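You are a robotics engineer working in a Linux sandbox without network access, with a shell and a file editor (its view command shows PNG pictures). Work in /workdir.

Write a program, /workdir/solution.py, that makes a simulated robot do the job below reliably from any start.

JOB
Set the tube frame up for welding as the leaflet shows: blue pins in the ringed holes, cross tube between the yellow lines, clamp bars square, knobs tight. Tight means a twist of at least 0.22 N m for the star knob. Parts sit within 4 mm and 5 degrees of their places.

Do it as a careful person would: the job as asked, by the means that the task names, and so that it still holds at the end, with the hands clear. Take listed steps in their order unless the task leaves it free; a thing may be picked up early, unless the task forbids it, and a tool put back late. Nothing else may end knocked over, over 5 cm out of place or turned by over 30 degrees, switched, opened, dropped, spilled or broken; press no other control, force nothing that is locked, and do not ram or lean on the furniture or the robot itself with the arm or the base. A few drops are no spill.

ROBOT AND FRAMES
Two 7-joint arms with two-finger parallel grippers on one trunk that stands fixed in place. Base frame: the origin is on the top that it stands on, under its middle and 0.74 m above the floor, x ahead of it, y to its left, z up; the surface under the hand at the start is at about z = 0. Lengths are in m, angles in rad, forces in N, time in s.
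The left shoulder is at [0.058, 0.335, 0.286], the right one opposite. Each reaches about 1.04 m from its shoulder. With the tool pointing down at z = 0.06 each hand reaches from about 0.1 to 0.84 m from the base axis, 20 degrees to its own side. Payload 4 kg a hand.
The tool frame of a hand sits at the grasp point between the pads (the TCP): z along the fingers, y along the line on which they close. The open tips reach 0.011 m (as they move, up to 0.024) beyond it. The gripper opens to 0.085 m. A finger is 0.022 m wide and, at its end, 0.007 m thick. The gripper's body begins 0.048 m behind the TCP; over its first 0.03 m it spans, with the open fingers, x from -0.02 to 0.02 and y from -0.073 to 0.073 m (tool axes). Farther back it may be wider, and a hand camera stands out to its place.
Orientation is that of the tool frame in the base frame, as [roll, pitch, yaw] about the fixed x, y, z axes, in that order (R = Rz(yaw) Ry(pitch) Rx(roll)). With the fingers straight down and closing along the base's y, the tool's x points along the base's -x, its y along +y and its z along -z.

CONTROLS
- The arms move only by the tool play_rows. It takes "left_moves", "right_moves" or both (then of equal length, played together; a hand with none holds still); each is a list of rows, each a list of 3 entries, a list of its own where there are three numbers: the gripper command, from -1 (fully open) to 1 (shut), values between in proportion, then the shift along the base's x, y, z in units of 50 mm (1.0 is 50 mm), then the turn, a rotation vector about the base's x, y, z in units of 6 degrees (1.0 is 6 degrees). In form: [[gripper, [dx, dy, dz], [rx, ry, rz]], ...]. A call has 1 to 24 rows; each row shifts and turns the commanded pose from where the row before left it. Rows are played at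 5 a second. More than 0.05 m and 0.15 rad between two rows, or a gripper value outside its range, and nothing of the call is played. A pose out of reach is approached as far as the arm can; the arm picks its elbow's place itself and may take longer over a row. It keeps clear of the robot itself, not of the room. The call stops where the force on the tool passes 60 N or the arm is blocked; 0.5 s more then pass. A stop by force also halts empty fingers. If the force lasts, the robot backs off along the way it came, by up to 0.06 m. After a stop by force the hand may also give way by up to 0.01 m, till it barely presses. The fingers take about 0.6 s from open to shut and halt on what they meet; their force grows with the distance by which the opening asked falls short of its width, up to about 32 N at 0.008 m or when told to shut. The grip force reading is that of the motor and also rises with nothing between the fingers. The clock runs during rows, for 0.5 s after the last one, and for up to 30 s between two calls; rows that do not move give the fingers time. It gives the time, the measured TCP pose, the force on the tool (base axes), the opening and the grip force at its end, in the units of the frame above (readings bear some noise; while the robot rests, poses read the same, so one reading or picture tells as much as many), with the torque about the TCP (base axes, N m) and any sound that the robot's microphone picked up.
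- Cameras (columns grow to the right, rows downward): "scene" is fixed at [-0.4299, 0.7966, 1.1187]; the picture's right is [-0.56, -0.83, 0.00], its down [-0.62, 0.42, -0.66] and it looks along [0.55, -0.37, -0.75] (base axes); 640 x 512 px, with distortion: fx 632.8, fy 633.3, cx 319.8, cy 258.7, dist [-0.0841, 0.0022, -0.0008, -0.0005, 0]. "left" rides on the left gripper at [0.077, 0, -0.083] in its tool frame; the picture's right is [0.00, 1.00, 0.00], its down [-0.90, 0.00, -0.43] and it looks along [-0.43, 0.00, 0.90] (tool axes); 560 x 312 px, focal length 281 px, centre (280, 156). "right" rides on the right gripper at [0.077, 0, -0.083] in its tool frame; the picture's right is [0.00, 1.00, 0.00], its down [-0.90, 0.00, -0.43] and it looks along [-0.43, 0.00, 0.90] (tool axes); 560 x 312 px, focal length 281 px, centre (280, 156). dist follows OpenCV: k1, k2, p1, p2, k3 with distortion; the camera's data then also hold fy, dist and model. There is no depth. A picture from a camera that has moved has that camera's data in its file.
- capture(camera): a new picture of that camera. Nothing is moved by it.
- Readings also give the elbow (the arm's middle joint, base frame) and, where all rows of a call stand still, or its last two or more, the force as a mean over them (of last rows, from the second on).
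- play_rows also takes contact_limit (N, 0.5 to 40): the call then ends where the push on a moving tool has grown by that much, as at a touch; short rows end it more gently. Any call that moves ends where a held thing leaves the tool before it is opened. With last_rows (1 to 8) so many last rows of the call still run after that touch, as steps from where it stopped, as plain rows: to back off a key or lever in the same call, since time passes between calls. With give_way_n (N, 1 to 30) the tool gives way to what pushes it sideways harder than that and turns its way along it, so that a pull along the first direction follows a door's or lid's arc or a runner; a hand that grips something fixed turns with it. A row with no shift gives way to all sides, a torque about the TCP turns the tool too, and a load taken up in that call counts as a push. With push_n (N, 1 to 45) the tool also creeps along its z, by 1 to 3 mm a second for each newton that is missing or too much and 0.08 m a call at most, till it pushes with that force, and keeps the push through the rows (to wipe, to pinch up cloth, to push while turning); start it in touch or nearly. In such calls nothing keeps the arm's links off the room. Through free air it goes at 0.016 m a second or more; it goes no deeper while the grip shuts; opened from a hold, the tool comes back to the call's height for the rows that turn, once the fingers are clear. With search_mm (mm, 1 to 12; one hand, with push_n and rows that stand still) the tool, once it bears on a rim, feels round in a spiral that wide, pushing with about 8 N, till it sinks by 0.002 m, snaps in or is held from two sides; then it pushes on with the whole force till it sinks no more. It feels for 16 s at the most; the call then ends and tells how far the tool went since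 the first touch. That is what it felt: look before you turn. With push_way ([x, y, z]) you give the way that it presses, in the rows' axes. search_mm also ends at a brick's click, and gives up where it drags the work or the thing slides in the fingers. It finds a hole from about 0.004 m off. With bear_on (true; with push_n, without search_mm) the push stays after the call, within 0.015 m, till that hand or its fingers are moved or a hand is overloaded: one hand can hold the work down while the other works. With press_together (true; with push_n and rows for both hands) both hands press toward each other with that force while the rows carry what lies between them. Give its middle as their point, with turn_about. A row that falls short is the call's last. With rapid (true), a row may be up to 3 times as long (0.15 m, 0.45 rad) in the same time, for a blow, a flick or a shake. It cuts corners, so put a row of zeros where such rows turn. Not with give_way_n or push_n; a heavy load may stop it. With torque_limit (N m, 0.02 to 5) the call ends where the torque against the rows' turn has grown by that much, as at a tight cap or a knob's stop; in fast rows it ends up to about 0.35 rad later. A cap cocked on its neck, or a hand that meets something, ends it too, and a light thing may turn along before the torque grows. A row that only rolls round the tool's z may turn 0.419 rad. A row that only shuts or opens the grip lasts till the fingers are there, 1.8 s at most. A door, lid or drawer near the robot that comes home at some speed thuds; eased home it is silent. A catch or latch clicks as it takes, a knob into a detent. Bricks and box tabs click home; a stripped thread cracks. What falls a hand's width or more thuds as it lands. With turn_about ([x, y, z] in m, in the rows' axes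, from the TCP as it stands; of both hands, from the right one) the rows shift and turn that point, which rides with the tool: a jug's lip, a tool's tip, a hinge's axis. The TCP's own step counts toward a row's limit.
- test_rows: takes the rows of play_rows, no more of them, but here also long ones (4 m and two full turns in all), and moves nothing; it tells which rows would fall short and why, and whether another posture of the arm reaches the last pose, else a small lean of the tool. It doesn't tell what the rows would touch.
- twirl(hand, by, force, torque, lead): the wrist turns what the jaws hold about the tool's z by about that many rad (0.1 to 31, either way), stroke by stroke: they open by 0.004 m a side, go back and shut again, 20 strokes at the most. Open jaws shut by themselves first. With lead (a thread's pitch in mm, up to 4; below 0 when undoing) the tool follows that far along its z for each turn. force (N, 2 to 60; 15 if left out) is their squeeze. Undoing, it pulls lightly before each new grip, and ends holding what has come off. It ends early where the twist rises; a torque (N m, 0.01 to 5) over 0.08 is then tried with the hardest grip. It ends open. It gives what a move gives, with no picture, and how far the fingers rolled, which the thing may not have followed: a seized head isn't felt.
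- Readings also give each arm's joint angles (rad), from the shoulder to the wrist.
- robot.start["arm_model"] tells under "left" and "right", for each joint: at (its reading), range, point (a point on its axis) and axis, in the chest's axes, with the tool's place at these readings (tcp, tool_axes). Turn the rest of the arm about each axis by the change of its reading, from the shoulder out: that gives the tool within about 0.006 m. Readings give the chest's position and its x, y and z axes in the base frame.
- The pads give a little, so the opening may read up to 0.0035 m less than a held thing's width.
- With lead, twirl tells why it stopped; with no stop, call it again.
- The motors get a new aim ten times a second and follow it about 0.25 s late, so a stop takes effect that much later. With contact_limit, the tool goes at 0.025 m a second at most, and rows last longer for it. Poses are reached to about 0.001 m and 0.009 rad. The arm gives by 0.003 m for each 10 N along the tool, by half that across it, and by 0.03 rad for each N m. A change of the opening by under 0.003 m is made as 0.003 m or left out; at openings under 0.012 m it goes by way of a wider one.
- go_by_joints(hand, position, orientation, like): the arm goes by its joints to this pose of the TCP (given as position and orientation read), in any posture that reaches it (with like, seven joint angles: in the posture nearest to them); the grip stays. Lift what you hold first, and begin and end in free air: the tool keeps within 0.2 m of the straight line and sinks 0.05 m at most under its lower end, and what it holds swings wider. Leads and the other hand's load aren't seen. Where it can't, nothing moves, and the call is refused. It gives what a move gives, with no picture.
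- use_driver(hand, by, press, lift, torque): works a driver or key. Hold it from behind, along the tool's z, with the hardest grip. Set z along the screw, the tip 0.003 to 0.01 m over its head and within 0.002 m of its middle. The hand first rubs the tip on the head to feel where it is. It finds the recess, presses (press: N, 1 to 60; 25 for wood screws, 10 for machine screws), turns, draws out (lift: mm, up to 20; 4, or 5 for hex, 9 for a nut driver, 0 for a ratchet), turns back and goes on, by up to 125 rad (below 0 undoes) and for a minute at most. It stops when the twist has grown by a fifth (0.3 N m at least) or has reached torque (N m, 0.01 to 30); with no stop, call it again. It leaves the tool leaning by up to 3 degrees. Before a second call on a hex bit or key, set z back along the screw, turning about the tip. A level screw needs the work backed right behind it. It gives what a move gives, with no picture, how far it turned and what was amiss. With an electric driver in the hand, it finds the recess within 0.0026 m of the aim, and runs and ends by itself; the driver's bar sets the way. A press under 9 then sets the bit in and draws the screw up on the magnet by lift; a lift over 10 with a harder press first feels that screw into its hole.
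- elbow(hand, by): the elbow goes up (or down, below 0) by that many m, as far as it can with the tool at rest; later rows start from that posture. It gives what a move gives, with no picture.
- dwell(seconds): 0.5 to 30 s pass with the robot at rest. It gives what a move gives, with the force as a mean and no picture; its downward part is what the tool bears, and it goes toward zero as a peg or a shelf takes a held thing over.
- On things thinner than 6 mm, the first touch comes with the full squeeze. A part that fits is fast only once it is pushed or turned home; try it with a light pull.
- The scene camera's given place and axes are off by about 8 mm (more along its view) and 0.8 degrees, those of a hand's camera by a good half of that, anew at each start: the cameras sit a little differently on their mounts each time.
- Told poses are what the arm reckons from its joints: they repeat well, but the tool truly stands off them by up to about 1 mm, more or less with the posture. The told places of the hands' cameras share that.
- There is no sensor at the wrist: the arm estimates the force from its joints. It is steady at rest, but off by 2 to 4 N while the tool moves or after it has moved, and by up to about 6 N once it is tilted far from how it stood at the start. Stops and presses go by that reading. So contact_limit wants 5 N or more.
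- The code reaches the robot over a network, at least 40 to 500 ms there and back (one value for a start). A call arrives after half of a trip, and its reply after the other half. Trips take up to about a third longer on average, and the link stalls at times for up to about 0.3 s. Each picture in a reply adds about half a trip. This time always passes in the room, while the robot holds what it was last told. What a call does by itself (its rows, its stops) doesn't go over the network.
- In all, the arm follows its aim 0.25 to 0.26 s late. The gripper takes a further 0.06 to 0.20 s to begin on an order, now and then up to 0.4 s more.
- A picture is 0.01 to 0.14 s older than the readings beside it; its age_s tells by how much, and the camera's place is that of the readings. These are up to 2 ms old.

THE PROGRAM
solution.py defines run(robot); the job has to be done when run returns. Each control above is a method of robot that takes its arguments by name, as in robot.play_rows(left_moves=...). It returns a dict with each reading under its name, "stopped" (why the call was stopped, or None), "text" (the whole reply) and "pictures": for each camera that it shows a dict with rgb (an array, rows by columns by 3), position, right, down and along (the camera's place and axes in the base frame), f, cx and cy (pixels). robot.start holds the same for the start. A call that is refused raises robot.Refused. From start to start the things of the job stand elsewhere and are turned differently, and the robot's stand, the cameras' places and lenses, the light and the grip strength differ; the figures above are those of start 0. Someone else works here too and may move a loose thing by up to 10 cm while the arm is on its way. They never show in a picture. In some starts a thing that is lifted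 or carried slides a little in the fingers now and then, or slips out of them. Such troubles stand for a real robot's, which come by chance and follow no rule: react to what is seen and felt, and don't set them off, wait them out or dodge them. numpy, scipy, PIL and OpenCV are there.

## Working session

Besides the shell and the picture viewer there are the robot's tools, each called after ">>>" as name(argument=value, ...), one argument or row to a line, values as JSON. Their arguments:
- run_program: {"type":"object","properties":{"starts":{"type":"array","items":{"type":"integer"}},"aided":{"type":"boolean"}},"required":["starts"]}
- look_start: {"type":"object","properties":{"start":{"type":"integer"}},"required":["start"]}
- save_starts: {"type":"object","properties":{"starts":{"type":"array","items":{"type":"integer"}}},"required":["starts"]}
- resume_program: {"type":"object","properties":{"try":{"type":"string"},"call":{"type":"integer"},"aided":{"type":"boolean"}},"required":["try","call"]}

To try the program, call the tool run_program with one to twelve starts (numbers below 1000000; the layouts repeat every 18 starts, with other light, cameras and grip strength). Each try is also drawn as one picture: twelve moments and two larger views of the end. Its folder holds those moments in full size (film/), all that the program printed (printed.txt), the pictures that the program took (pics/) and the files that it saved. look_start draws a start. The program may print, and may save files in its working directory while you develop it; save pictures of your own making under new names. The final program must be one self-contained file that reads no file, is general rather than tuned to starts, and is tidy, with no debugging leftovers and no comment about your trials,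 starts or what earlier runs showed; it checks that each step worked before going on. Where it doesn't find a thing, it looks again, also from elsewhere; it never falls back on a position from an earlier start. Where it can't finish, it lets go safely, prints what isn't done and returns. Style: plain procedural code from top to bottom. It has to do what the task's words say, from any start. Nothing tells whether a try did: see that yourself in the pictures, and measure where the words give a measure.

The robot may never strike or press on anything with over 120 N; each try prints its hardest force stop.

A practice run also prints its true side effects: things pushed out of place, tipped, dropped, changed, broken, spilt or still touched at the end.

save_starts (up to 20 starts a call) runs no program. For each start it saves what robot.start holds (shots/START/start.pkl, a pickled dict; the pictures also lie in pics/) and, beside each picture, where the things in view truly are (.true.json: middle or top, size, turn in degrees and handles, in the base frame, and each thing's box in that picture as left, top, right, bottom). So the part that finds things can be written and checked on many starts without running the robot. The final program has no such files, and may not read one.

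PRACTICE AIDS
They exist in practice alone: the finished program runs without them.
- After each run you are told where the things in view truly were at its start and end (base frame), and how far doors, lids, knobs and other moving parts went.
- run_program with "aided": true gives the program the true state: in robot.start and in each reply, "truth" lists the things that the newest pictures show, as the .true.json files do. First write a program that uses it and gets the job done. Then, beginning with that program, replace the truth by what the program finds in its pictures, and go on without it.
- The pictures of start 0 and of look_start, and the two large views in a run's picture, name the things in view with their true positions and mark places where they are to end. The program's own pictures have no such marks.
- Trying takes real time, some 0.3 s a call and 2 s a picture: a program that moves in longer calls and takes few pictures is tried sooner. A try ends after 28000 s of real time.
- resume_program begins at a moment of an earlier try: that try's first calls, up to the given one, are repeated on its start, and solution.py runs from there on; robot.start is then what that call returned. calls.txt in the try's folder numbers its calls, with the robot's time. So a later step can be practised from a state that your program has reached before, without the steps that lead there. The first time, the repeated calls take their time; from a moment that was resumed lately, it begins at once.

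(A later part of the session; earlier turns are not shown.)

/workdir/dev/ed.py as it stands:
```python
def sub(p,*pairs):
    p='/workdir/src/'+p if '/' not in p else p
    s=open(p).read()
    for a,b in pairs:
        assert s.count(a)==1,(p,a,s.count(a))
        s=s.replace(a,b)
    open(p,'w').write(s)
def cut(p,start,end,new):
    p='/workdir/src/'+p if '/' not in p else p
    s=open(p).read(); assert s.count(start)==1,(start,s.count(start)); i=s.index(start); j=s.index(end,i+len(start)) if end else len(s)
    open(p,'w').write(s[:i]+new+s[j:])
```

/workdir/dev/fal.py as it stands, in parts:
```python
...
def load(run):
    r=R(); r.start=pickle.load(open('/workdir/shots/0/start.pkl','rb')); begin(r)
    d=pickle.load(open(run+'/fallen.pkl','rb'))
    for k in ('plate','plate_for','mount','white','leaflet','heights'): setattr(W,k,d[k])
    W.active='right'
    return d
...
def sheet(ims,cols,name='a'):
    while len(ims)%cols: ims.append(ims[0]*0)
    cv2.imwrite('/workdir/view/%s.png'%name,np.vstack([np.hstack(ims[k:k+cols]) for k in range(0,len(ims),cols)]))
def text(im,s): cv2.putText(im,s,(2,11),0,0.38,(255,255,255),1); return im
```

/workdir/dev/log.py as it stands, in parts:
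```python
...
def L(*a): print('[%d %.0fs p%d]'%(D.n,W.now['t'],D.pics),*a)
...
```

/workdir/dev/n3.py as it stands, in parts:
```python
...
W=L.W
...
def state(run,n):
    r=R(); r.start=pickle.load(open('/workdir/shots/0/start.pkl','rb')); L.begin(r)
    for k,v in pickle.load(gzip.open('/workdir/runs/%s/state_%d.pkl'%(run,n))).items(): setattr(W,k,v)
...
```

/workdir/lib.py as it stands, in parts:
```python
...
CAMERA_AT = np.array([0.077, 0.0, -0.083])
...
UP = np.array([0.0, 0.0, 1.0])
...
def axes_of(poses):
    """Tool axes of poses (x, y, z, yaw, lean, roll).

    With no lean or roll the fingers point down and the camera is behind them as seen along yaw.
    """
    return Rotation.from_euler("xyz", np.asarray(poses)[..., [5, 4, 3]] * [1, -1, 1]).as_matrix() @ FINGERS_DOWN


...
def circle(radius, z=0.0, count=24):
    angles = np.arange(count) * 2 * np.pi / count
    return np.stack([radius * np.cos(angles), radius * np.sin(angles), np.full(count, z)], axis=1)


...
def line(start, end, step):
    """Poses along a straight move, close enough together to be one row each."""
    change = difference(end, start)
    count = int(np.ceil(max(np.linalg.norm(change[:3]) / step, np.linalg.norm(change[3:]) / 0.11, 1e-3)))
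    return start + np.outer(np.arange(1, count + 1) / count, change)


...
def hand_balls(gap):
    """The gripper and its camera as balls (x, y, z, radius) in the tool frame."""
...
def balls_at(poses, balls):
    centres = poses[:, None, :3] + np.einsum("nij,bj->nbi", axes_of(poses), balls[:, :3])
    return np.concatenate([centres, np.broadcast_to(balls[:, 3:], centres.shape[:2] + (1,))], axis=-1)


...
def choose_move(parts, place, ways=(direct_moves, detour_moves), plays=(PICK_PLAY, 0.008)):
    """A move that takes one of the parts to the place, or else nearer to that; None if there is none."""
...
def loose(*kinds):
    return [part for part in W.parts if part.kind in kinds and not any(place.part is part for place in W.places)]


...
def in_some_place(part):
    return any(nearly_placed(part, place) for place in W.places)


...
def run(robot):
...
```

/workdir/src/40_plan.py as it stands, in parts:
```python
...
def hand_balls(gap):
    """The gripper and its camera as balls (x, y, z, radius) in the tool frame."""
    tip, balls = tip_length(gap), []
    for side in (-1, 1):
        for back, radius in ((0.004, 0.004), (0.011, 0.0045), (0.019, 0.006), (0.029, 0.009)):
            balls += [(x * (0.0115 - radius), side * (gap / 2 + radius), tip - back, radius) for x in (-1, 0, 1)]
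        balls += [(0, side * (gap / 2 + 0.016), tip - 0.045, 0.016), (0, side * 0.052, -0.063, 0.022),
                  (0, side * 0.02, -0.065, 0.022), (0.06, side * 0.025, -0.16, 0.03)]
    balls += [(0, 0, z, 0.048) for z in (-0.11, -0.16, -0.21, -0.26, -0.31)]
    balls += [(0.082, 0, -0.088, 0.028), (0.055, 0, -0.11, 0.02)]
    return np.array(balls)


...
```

>>> run_program(
  starts=[90],
  aided=true,
)

```text
start 90: the program ran to its end; ended at 53 s after 48 calls; force stops 0; side effects: none; picture: runs/040_start90/film.png
truly, at the start (base frame, m): stop pin middle [0.398, -0.046, 0.025], turned -90.0 degrees; stop pin middle [0.399, -0.104, 0.025], turned -90.0 degrees; stop pin middle [0.399, -0.162, 0.025], turned -90.0 degrees; stop pin middle [0.458, -0.045, 0.025], turned -90.0 degrees; stop pin middle [0.459, -0.103, 0.025], turned -90.0 degrees; stop pin middle [0.459, -0.161, 0.025], turned -90.0 degrees; long mitred tube middle [0.311, 0.618, 0.01], turned 18.0 degrees; short mitred tube middle [0.268, 0.474, 0.01], turned -99.0 degrees; clamp bar middle [0.455, -0.232, 0.005], turned -83.0 degrees; long mitred tube middle [0.301, 0.681, 0.01], turned 14.0 degrees; short mitred tube middle [0.351, 0.477, 0.01], turned -74.0 degrees; clamp bar middle [0.454, -0.321, 0.005], turned -65.0 degrees; cross tube middle [0.41, 0.487, 0.01], turned -85.0 degrees; star knob middle [0.678, 0.051, 0.012], turned -175.0 degrees; star knob middle [0.551, -0.11, 0.012], turned 112.0 degrees; beech pin block middle [0.429, -0.103, 0.011], turned -90.0 degrees
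truly, at the end (base frame, m): stop pin middle [0.399, -0.104, 0.025], turned -90.0 degrees; stop pin middle [0.399, -0.162, 0.025], turned -90.0 degrees; stop pin middle [0.459, -0.103, 0.025], turned -90.0 degrees; stop pin middle [0.459, -0.161, 0.025], turned -90.0 degrees; long mitred tube middle [0.311, 0.618, 0.01], turned 18.0 degrees; short mitred tube middle [0.268, 0.474, 0.01], turned -99.0 degrees; clamp bar middle [0.455, -0.232, 0.005], turned -83.0 degrees; long mitred tube middle [0.301, 0.681, 0.01], turned 14.0 degrees; short mitred tube middle [0.351, 0.477, 0.01], turned -74.0 degrees; clamp bar middle [0.454, -0.321, 0.005], turned -65.0 degrees; cross tube middle [0.41, 0.487, 0.01], turned -85.0 degrees; star knob middle [0.678, 0.051, 0.012], turned -175.0 degrees; welding wire pack middle [0.503, 0.748, 0.025], turned -83.0 degrees
```

```bash
cd /workdir/dev && head -20 ../runs/040*/printed.txt | cut -c1-150; cat > n8.py <<'E'
from fal import *
import sys
H=pickle.load(open(glob.glob('/workdir/runs/040*/hands.pkl')[0],'rb')); ims=[]
def proj(p,X):
    A=np.array([p['right'],p['down'],p['along']]); l=(X-p['position'])@A.T
    return cv2.projectPoints(l.reshape(-1,3),np.zeros(3),np.zeros(3),np.array([[p['f'],0,p['cx']],[0,p.get('fy',p['f']),p['cy']],[0,0,1.]]),np.array(p.get('dist',[0.]*5),float))[0][:,0],l.reshape(-1,3)[:,2]
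for hand,pose,p in H:
    B=balls_at(pose[None],hand_balls(.085))[0]; c,d=proj(p,pose[:3]+.1*UP); s=320/(0.3*p['f']/d[0]); c=c[0]
    M=np.array([[s,0,160-s*c[0]],[0,s,160-s*c[1]]]); im=cv2.warpAffine(np.array(p['rgb'])[...,::-1],M,(320,320),flags=cv2.INTER_CUBIC)
    im=(255*(im/255.)**.6).astype(np.uint8)
    if len(sys.argv)>1:
      q,dd=proj(p,B[:,:3])
      for a,r,z in zip(q@M[:,:2].T+M[:,2],B[:,3],dd):
        if r>.01: cv2.circle(im,tuple(np.round(a).astype(int)),int(r*p['f']/z*s),(0,255,255),1)
    ims.append(text(im,hand))
sheet(ims[:12],4)
E
python3 n8.py 1
```

```text
[48 53s p14] END cpu 1
                                                                                                                                                      
```

View /workdir/view/a.png

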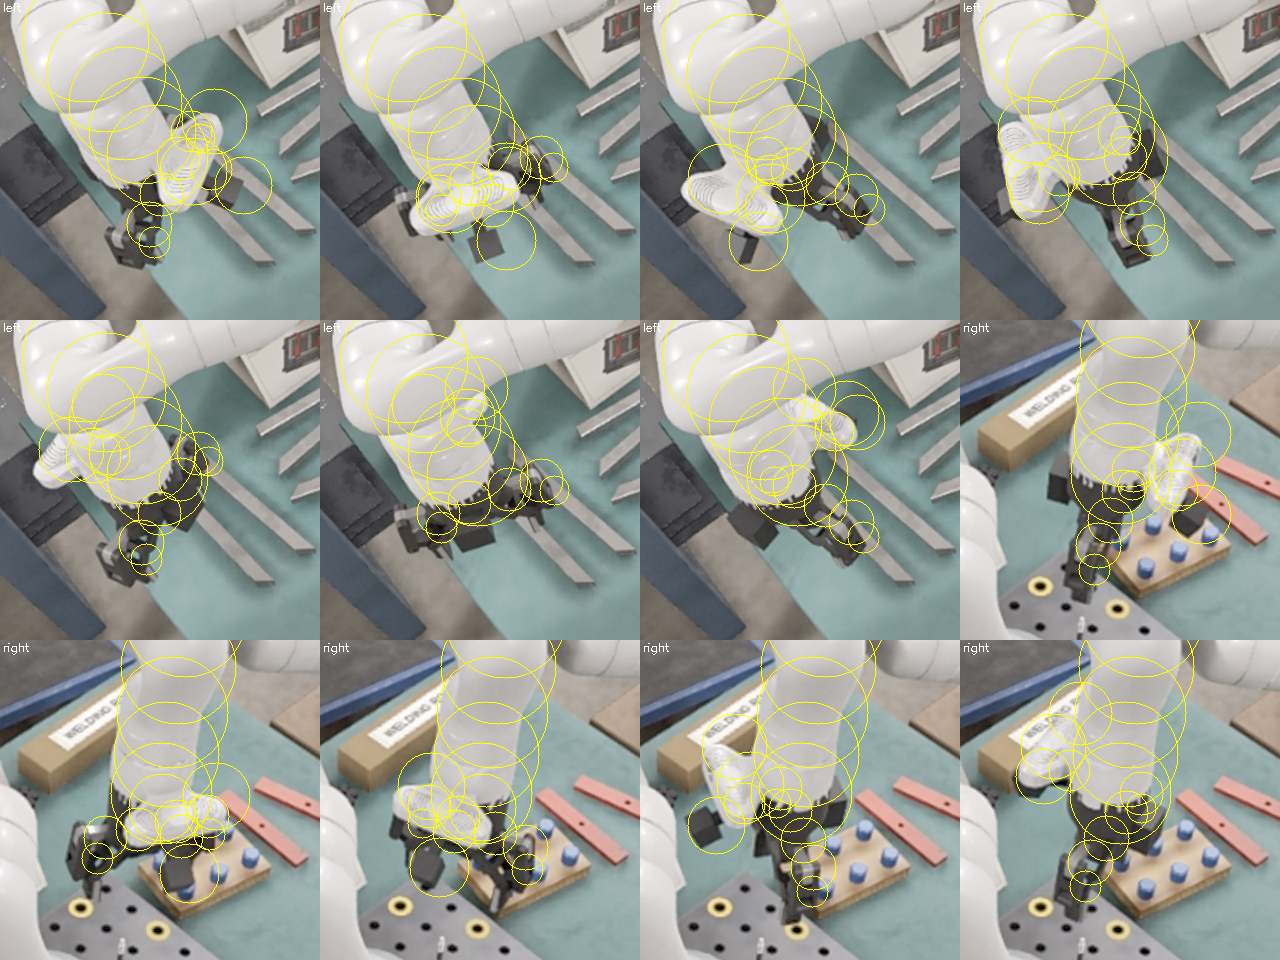

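```bash
cd /workdir/dev && cat > n9.py <<'E'
from fal import *
import sys
H=pickle.load(open(glob.glob('/workdir/runs/040*/hands.pkl')[0],'rb')); ims=[]
def proj(p,X):
    A=np.array([p['right'],p['down'],p['along']]); l=(X-p['position'])@A.T
    return cv2.projectPoints(l.reshape(-1,3),np.zeros(3),np.zeros(3),np.array([[p['f'],0,p['cx']],[0,p.get('fy',p['f']),p['cy']],[0,0,1.]]),np.array(p.get('dist',[0.]*5),float))[0][:,0],l.reshape(-1,3)[:,2]
x0,x1,y,z0,z1,du,dv=map(float,sys.argv[1:])
for k in (3,5,6,7,10,12):
    hand,pose,p=H[k]; c,d=proj(p,pose[:3]+.08*UP); s=420/(0.22*p['f']/d[0]); c=c[0]
    M=np.array([[s,0,210-s*c[0]],[0,s,210-s*c[1]]]); im=cv2.warpAffine(np.array(p['rgb'])[...,::-1],M,(420,420),flags=cv2.INTER_CUBIC)
    im=(255*(im/255.)**.5).astype(np.uint8)
    def px(X): return np.round((proj(p,pose[:3]+np.array(X,float)@axes_of(pose).T)[0]+[du,dv])@M[:,:2].T+M[:,2]).astype(int)
    C=list(itertools.product((x0,x1),(-y,y),(z0,z1))); q=px(C)
    for i,j in itertools.combinations(range(8),2):
        if sum(a!=b for a,b in zip(C[i],C[j]))==1: cv2.line(im,tuple(q[i]),tuple(q[j]),(0,255,255),1)
    for a in px([CAMERA_AT]+[(x,s_*.046,.011) for x in (-.011,.011) for s_ in (-1,1)]): cv2.circle(im,tuple(a),2,(0,0,255),-1)
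    for a in px(circle(.0375,-.135,40)): cv2.circle(im,tuple(a),1,(255,0,0),-1)
    ims.append(im)
sheet(ims,3)
E
python3 n9.py -0.06 -0.036 0.018 -0.125 -0.09 -7.5 0.5
```

```text
(no output)
```

View /workdir/view/a.png

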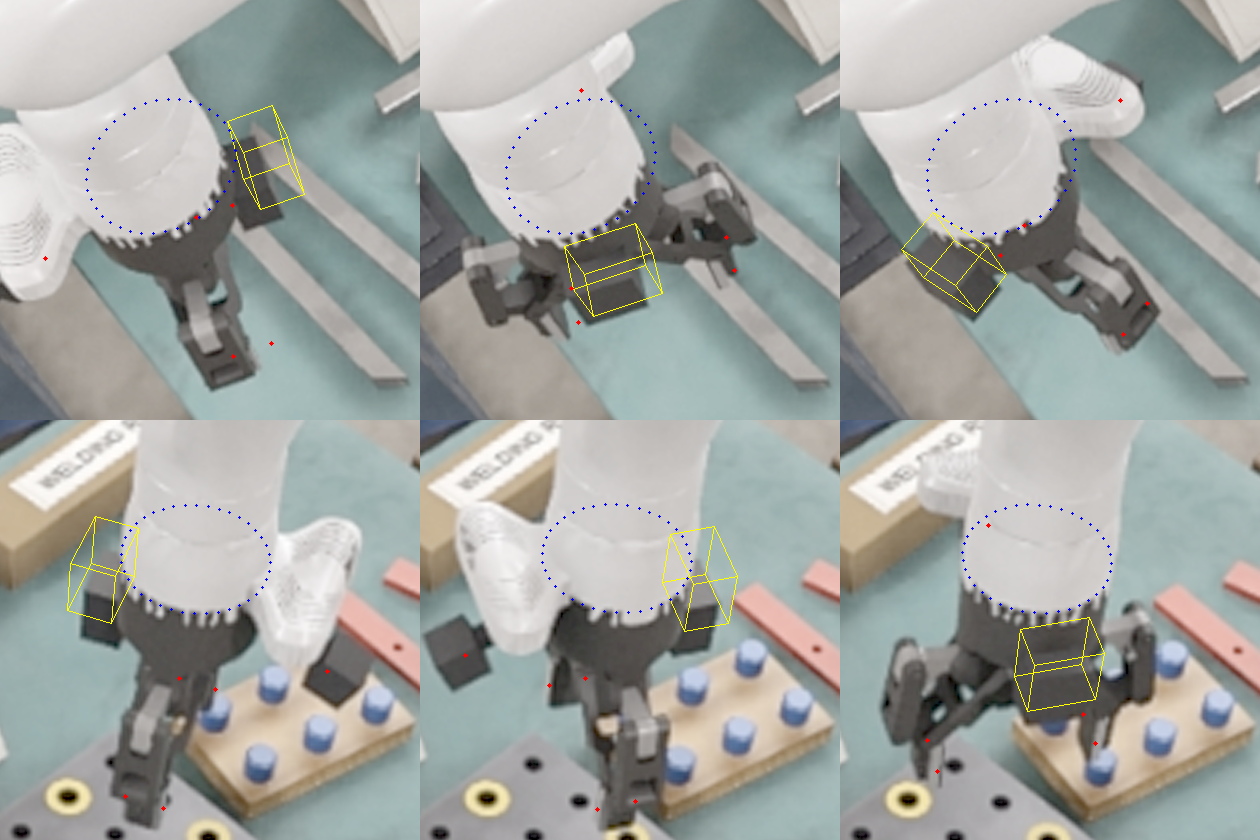

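```bash
cd /workdir/dev && export OMP_NUM_THREADS=1 OPENBLAS_NUM_THREADS=1; python3 - <<'E'
from ed import *
sub('40_plan.py',('''(0, side * 0.02, -0.065, 0.022), (0.06, side * 0.025, -0.16, 0.03)]''','''(0, side * 0.02, -0.065, 0.022), (-0.04, side * 0.008, -0.093, 0.021), (0.06, side * 0.025, -0.16, 0.03)]'''))
E
cat ../src/*.py > /tmp/v3.py; cat > n10.py <<'E'
# every part of every layout: is there a move (with jitter)?
from n3 import *
import re
def job(run):
    S=sorted(int(f.split('_')[-1][:-4]) for f in glob.glob(f'/workdir/runs/{run}/state_*.pkl')); seen=set(); out=[]; rng=np.random.default_rng(0)
    for n in S[::-1]:
        state(run,n); k=next((k for k,p in enumerate(W.places) if p.part is None),None)
        if k is None or k in seen or k<4: continue
        pl=W.places[k]; parts=[p for p in L.loose(pl.kind) if not L.in_some_place(p)]
        if not parts: continue
        seen.add(k); ats=[p.at.copy() for p in parts]; lf=W.leaflet.copy(); r=''
        for i in range(4):
            for p,a in zip(parts,ats): p.at=a+rng.normal(size=3)*[.0015,.0015,0]
            W.leaflet=lf+np.append(rng.normal(size=2)*.003,np.zeros(6)); W.refused={h:[] for h in L.HANDS}
            m=L.choose_move(parts,pl); r+='X' if m is None else 'd' if m.place is None else '.' if m.cost<1 else str(int(m.cost))
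        if r!='....': out.append((k,pl.kind,r))
    return run,int(run[9:])%18,len(seen),out
if __name__=='__main__':
    by={}
    for d in sorted(glob.glob('/workdir/runs/0*')):
        r=d.split('/')[-1]
        if r[:3] in ('025','026','031','035','017','016') and len(glob.glob(d+'/state_*'))>17 and 'DROP' not in open(d+'/printed.txt').read(): by[int(r[9:])%18]=r
    by[4]='025_start76'; print(sorted(by))
    for r in Pool(2).imap(job,[by[k] for k in sorted(by)]): print(*r,flush=True)
E
python3 n3.py /tmp/v3.py | cut -c1-70; time python3 n10.py /tmp/v3.py
```

```text
035_start110 [ 0.082 -0.16   0.005] own 8 /8 moved 27 /28 [(0.051, -0.
035_start110 [-0.06  -0.107  0.005] own 8 /8 moved 18 /28 [(-0.113, -0
035_start112 [ 0.001 -0.148  0.005] own 8 /8 moved 26 /28 [(0.034, -0.
035_start112 [-0.081 -0.173  0.005] own 8 /8 moved 26 /28 [(-0.101, -0
035_start113 [ 0.103 -0.164  0.005] own 8 /8 moved 28 /28 []
035_start113 [ 0.117 -0.251  0.005] own 8 /8 moved 28 /28 []
035_start114 [-0.025 -0.161  0.005] own 8 /8 moved 28 /28 []
035_start114 [-0.117 -0.189  0.005] own 8 /8 moved 27 /28 [(-0.142, -0
035_start115 [ 0.02  -0.189  0.005] own 8 /8 moved 28 /28 []
035_start115 [-0.075 -0.229  0.005] own 8 /8 moved 26 /28 [(-0.002, -0
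035_start116 [-0.052 -0.201  0.005] own 8 /8 moved 26 /28 [(-0.08, -0.
035_start116 [ 0.048 -0.173  0.005] own 8 /8 moved 28 /28 []
[0, 1, 2, 3, 4, 5, 6, 7, 8, 9, 10]
035_start90 0 11 [(6, 'long tube', '1111')]
016_start37 1 11 []
035_start74 2 11 [(12, 'clamp bar', '2112'), (10, 'cross tube', '1111'), (7, 'long tube', '1111')]
035_start111 3 11 [(8, 'short tube', '1..1')]
025_start76 4 11 [(13, 'knob', 'dddd')]
035_start113 5 11 []
035_start114 6 11 [(14, 'knob', '111d')]
035_start115 7 11 [(14, 'knob', '...1')]
035_start116 8 11 [(14, 'knob', 'dddd'), (12, 'clamp bar', '1111')]
035_start117 9 11 []
035_start100 10 11 []
real	1m42.291s
user	2m45.354s
sys	0m31.817s
```

```bash
cd /workdir && cat dev/build.sh && wc -l src/*
```

```text
#!/bin/bash
cd /workdir; cat src/*.py > lib.py; cat lib.py "$@" > solution.py; python3 -m py_compile solution.py
   146 src/10_head.py
   177 src/20_cam.py
   177 src/25_parts.py
   289 src/27_find.py
    82 src/30_arm.py
   291 src/40_plan.py
    85 src/45_view.py
    96 src/50_cal.py
   205 src/60_grip.py
   258 src/65_move.py
   309 src/70_job.py
  2115 total
```

```bash
cd /workdir && grep -n "def hand_balls" -A 25 src/*.py; cat dev/sum.sh; cat dev/log.py
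```

```text
src/40_plan.py:76:def hand_balls(gap):
src/40_plan.py-77-    """The gripper and its camera as balls (x, y, z, radius) in the tool frame."""
src/40_plan.py-78-    tip, balls = tip_length(gap), []
src/40_plan.py-79-    for side in (-1, 1):
src/40_plan.py-80-        for back, radius in ((0.004, 0.004), (0.011, 0.0045), (0.019, 0.006), (0.029, 0.009)):
src/40_plan.py-81-            balls += [(x * (0.0115 - radius), side * (gap / 2 + radius), tip - back, radius) for x in (-1, 0, 1)]
src/40_plan.py-82-        balls += [(0, side * (gap / 2 + 0.016), tip - 0.045, 0.016), (0, side * 0.052, -0.063, 0.022),
src/40_plan.py-83-                  (0, side * 0.02, -0.065, 0.022), (-0.04, side * 0.008, -0.093, 0.021), (0.06, side * 0.025, -0.16, 0.03)]
src/40_plan.py-84-    balls += [(0, 0, z, 0.048) for z in (-0.11, -0.16, -0.21, -0.26, -0.31)]
src/40_plan.py-85-    balls += [(0.082, 0, -0.088, 0.028), (0.055, 0, -0.11, 0.02)]
src/40_plan.py-86-    return np.array(balls)
src/40_plan.py-87-
src/40_plan.py-88-
src/40_plan.py-89-def balls_at(poses, balls):
src/40_plan.py-90-    centres = poses[:, None, :3] + np.einsum("nij,bj->nbi", axes_of(poses), balls[:, :3])
src/40_plan.py-91-    return np.concatenate([centres, np.broadcast_to(balls[:, 3:], centres.shape[:2] + (1,))], axis=-1)
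src/40_plan.py-92-
src/40_plan.py-93-
src/40_plan.py-94-def wrist_of(hand, poses):
src/40_plan.py-95-    """Where the wrist is, as seen from the shoulder."""
src/40_plan.py-96-    return poses[..., :3] - WRIST_BACK * axes_of(poses)[..., 2] - W.shoulder[hand]
src/40_plan.py-97-
src/40_plan.py-98-
src/40_plan.py-99-def twist_of(hand, poses):
src/40_plan.py-100-    """The wrist's roll from the middle of its range, where the camera points away from the shoulder."""
src/40_plan.py-101-    return wrap(poses[..., 3] - bearing(wrist_of(hand, poses).T) - np.pi)
#!/bin/bash
# short digest of a run batch
for d in /workdir/runs/$1_start*; do echo "== $(basename $d) $(grep END $d/printed.txt)"; grep -h "Trouble\|Not done\|Letting\|Traceback\|Error\|SystemExit\|search\|examine\|BAD\|adjust\|unwind\|DETOUR\|fish\|odd\|REFUSED\|LEAN\|NUDGED\|DROP\|thud" $d/printed.txt | sed 's/ | err.*//; s/ pick \[.*\] play/ play/' | cut -c1-${2:-120} | head -${3:-14}; done


# ---- dev logging (not part of the final program)
import re, pickle, time, traceback, sys
np.set_printoptions(precision=4,suppress=True,linewidth=170)
KIND={'stop pin':'pin','long mitred tube':'long tube','short mitred tube':'short tube','cross tube':'cross tube','clamp bar':'clamp bar','star knob':'knob'}
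KF=open('keys.txt','w')
D=SimpleNamespace(other={},keys=set(),rev=False,cap=2200,n=0,truth=[],pics=0,depth=0,views=[])
def P(p): 
    if p is None: return 'None'
    return '%s at %s yaw %.1f up %.3f q%.2f s%.2f%s'%(p.kind,np.round(p.at,4),np.degrees(bearing(p.axes[:,0])),p.axes[2,2],p.quality,p.shown,' sure' if p.sure else '')+T(p)
def T(p):
    c=[t for t in D.truth if KIND.get(t['name'])==p.kind]
    if not c: return ''
    t=min(c,key=lambda t:np.linalg.norm(np.array(t['centre'])-p.at))
    mid=p.at-(0.008*p.axes[:,2] if p.kind=='pin' else 0)
    return ' | err %s mm tilt %s yaw %s'%(np.round((mid-t['centre'])*1000,1),t['tilt'],t['yaw'])
def L(*a): print('[%d %.0fs p%d]'%(D.n,W.now['t'],D.pics),*a)
JF=open('joints.txt','w')
class Spy:
    def __init__(s,r): s.r=r; s.start=r.start; s.Refused=r.Refused
    def __getattr__(s,name):
        f=getattr(s.r,name)
        def g(**k):
            D.n+=1
            if hasattr(W,'now') and W.now['t']>D.cap: raise SystemExit('cap')
            try: out=f(**k)
            except s.r.Refused as e: L('REFUSED',name,str(e)[:300]); raise
            if name=='capture': D.pics+=1
            if 'left_joint angles' in out: JF.write('%d %s %.0f L %s %s R %s %s\n'%(D.n,name,out['t'],out['left_joint angles'],out['left_position'],out['right_joint angles'],out['right_position'])); JF.flush()
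            if out.get('truth'): D.truth=out['truth']
            for t in out.get('truth') or ():
                if t['name'] not in KIND:
                    o=D.other.setdefault(t['name'],t['centre'])
                    if 0.0012<np.linalg.norm(np.subtract(o,t['centre']))<0.08: L('   NUDGED',t['name'],o,t['centre'],name,out.get('left_position'),out.get('right_position')); D.other[t['name']]=t['centre']
            for key in out:
                if 'leant' in key or (('hardest' in key or 'bump' in key or 'struck' in key or 'knock' in key) and D.__dict__.get(key)!=out[key]): D.__dict__[key]=out[key]; L('   LEAN',key,out[key],out.get('left_joint angles'),out.get('right_joint angles'))
                k0=re.sub(r'[-0-9.]+','N',key)
                if k0 not in D.keys: D.keys.add(k0); KF.write('%d %s: %s\n'%(D.n,key,str(out[key])[:80].replace('\n',' '))); KF.flush()
            if out.get('stopped') and 'changed by as much' not in out['stopped']: L('   stop',name,out['stopped'][:150])
            snd=[l for l in out['text'].split('\n') if not l.startswith(('left_','right_','chest','t:','left j','right j')) and l.strip()]
            if name=='test_rows':
                if 'fall short' in out['text']: L('   test_rows',out['text'][:300].replace('\n',' '))
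            elif name!='capture' and (name=='twirl' or (name!='elbow' and any(w in ' '.join(snd) for w in ('sound','thud','short','click','crack','felt','heard','touch')))): L('   text',name,' '.join(snd)[:400])
            return out
        return g
def wrapf(name,before=None,after=None):
    f=globals()[name]
    def g(*a,**k):
        if before: before(*a,**k)
        t0=time.process_time(); out=f(*a,**k); D.dt=time.process_time()-t0
        if after: after(out,*a,**k)
        return out
    globals()[name]=g
wrapf('calibrate',after=lambda o,h:L('calibrated',h,W.plate,W.mount[h]))
wrapf('survey',after=lambda o,h:h=='left' and [L('survey leaflet',W.leaflet)]+[L('  ',P(p)) for p in W.parts])
wrapf('choose_move',after=lambda m,ps,pl,*a:L('NOWAY') if m is None else L('MOVE',pl.kind,pl.uv,m.hand,'cost %.2f'%m.cost,'pick',m.pick,'put',m.put,'play',m.play,'direct' if m.place else 'DETOUR','cpu %.1f'%D.dt))
wrapf('look_again',after=lambda o,h,p:L('  again',P(p)))
wrapf('review',before=lambda *a:(L('review'),setattr(D,'rev',True)),after=lambda *a:setattr(D,'rev',False))
wrapf('odd_spot',after=lambda o,v:L('odd',o,len(v)))
wrapf('fish_out',before=lambda *s:L('fish',*s))
wrapf('unwind',before=lambda h:swivel(h)>.8 and L('unwind',h))
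wrapf('adjust',before=lambda m:L('  adjust'))
wrapf('slide_to',after=lambda o,h,g:L('  slid',np.round(difference(pose_now(h),g)*1000,1),W.now[h+'_force']))
wrapf('go_plainly',after=lambda o,h,g:L('  plainly',h,W.now[h+'_joint angles']))
wrapf('take_hold',after=lambda o,m:L('  picked gap',opening(m.hand),'held',W.held[m.hand].at))
def _mb(h): D.h0=W.held[h]
wrapf('measure_in_hand',before=_mb,after=lambda o,h:L('  in hand',np.round((W.held[h].at-D.h0.at)*1000,1),'turn',np.round(np.degrees(Rotation.from_matrix(W.held[h].axes@D.h0.axes.T).as_rotvec()),1),'' if W.held[h] is not D.h0 else 'NOT SEEN',P(held_in_room(h))))
wrapf('lower',after=lambda o,h,g,*a:L('  lowered',np.round(difference(pose_now(h),g)*1000,1),W.now[h+'_force']))
wrapf('screw_on',after=lambda o,h:L('  screwed',pose_now(h)))
wrapf('check_place',after=lambda o,pl,p,*a:(not D.rev or not pl.part or p.quality<.8) and L('  check','OK' if pl.part else 'BAD',np.round(misplacement(p,target_of(pl,W.active))*1000,1),P(p)))
wrapf('examine',before=lambda p:L('examine',P(p)),after=lambda o,p:[L('   ->',P(q)) for q in loose(p.kind)])
wrapf('search',before=lambda k:L('search',k))
wrapf('recover',before=lambda h:L('recover',h,pose_now(h),opening(h)))
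import copy,gzip
def dump(*a):
    parts=W.parts+[p for p in W.held.values() if p]+W.ruled_out
    keep=[(p,p.views) for p in parts]+[(pl.part,pl.part.views) for pl in W.places if pl.part]+([(W.came_from[0],W.came_from[0].views)] if W.came_from else [])
    for p,v in keep: p.views=[None]*len(v)
    d={k:v for k,v in vars(W).items() if k not in ('robot','grips')}; d['now']={k:v for k,v in W.now.items() if k!='pictures'}; d['truth']=D.truth
    pickle.dump(d,gzip.open('state_%d.pkl'%D.n,'wb',1))
    for p,v in keep[::-1]: p.views=v
wrapf('fill',before=dump)
_run=run
def run(robot):
    try: _run(Spy(robot))
    except BaseException: traceback.print_exc(file=sys.stdout)
    L('END cpu %.0f'%time.process_time())
    print(' '*3000)
```

```bash
cd /workdir && dev/build.sh dev/log.py && awk '{ if (length($0)>120) print FILENAME": "FNR": "length($0) }' src/*.py
```

```text
src/20_cam.py: 55: 125
src/25_parts.py: 23: 135
src/25_parts.py: 25: 130
src/25_parts.py: 58: 126
src/25_parts.py: 111: 136
src/25_parts.py: 142: 123
src/27_find.py: 93: 126
src/27_find.py: 133: 121
src/27_find.py: 186: 123
src/27_find.py: 189: 130
src/27_find.py: 191: 133
src/27_find.py: 210: 123
src/27_find.py: 258: 125
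src/40_plan.py: 83: 123
src/40_plan.py: 152: 121
src/45_view.py: 30: 121
src/45_view.py: 32: 122
src/50_cal.py: 6: 122
src/50_cal.py: 49: 123
src/50_cal.py: 65: 121
src/60_grip.py: 7: 129
src/60_grip.py: 9: 123
src/60_grip.py: 34: 123
src/60_grip.py: 75: 124
src/60_grip.py: 121: 123
src/60_grip.py: 150: 123
src/70_job.py: 11: 121
src/70_job.py: 56: 124
src/70_job.py: 101: 126
src/70_job.py: 191: 124
src/70_job.py: 221: 125
```

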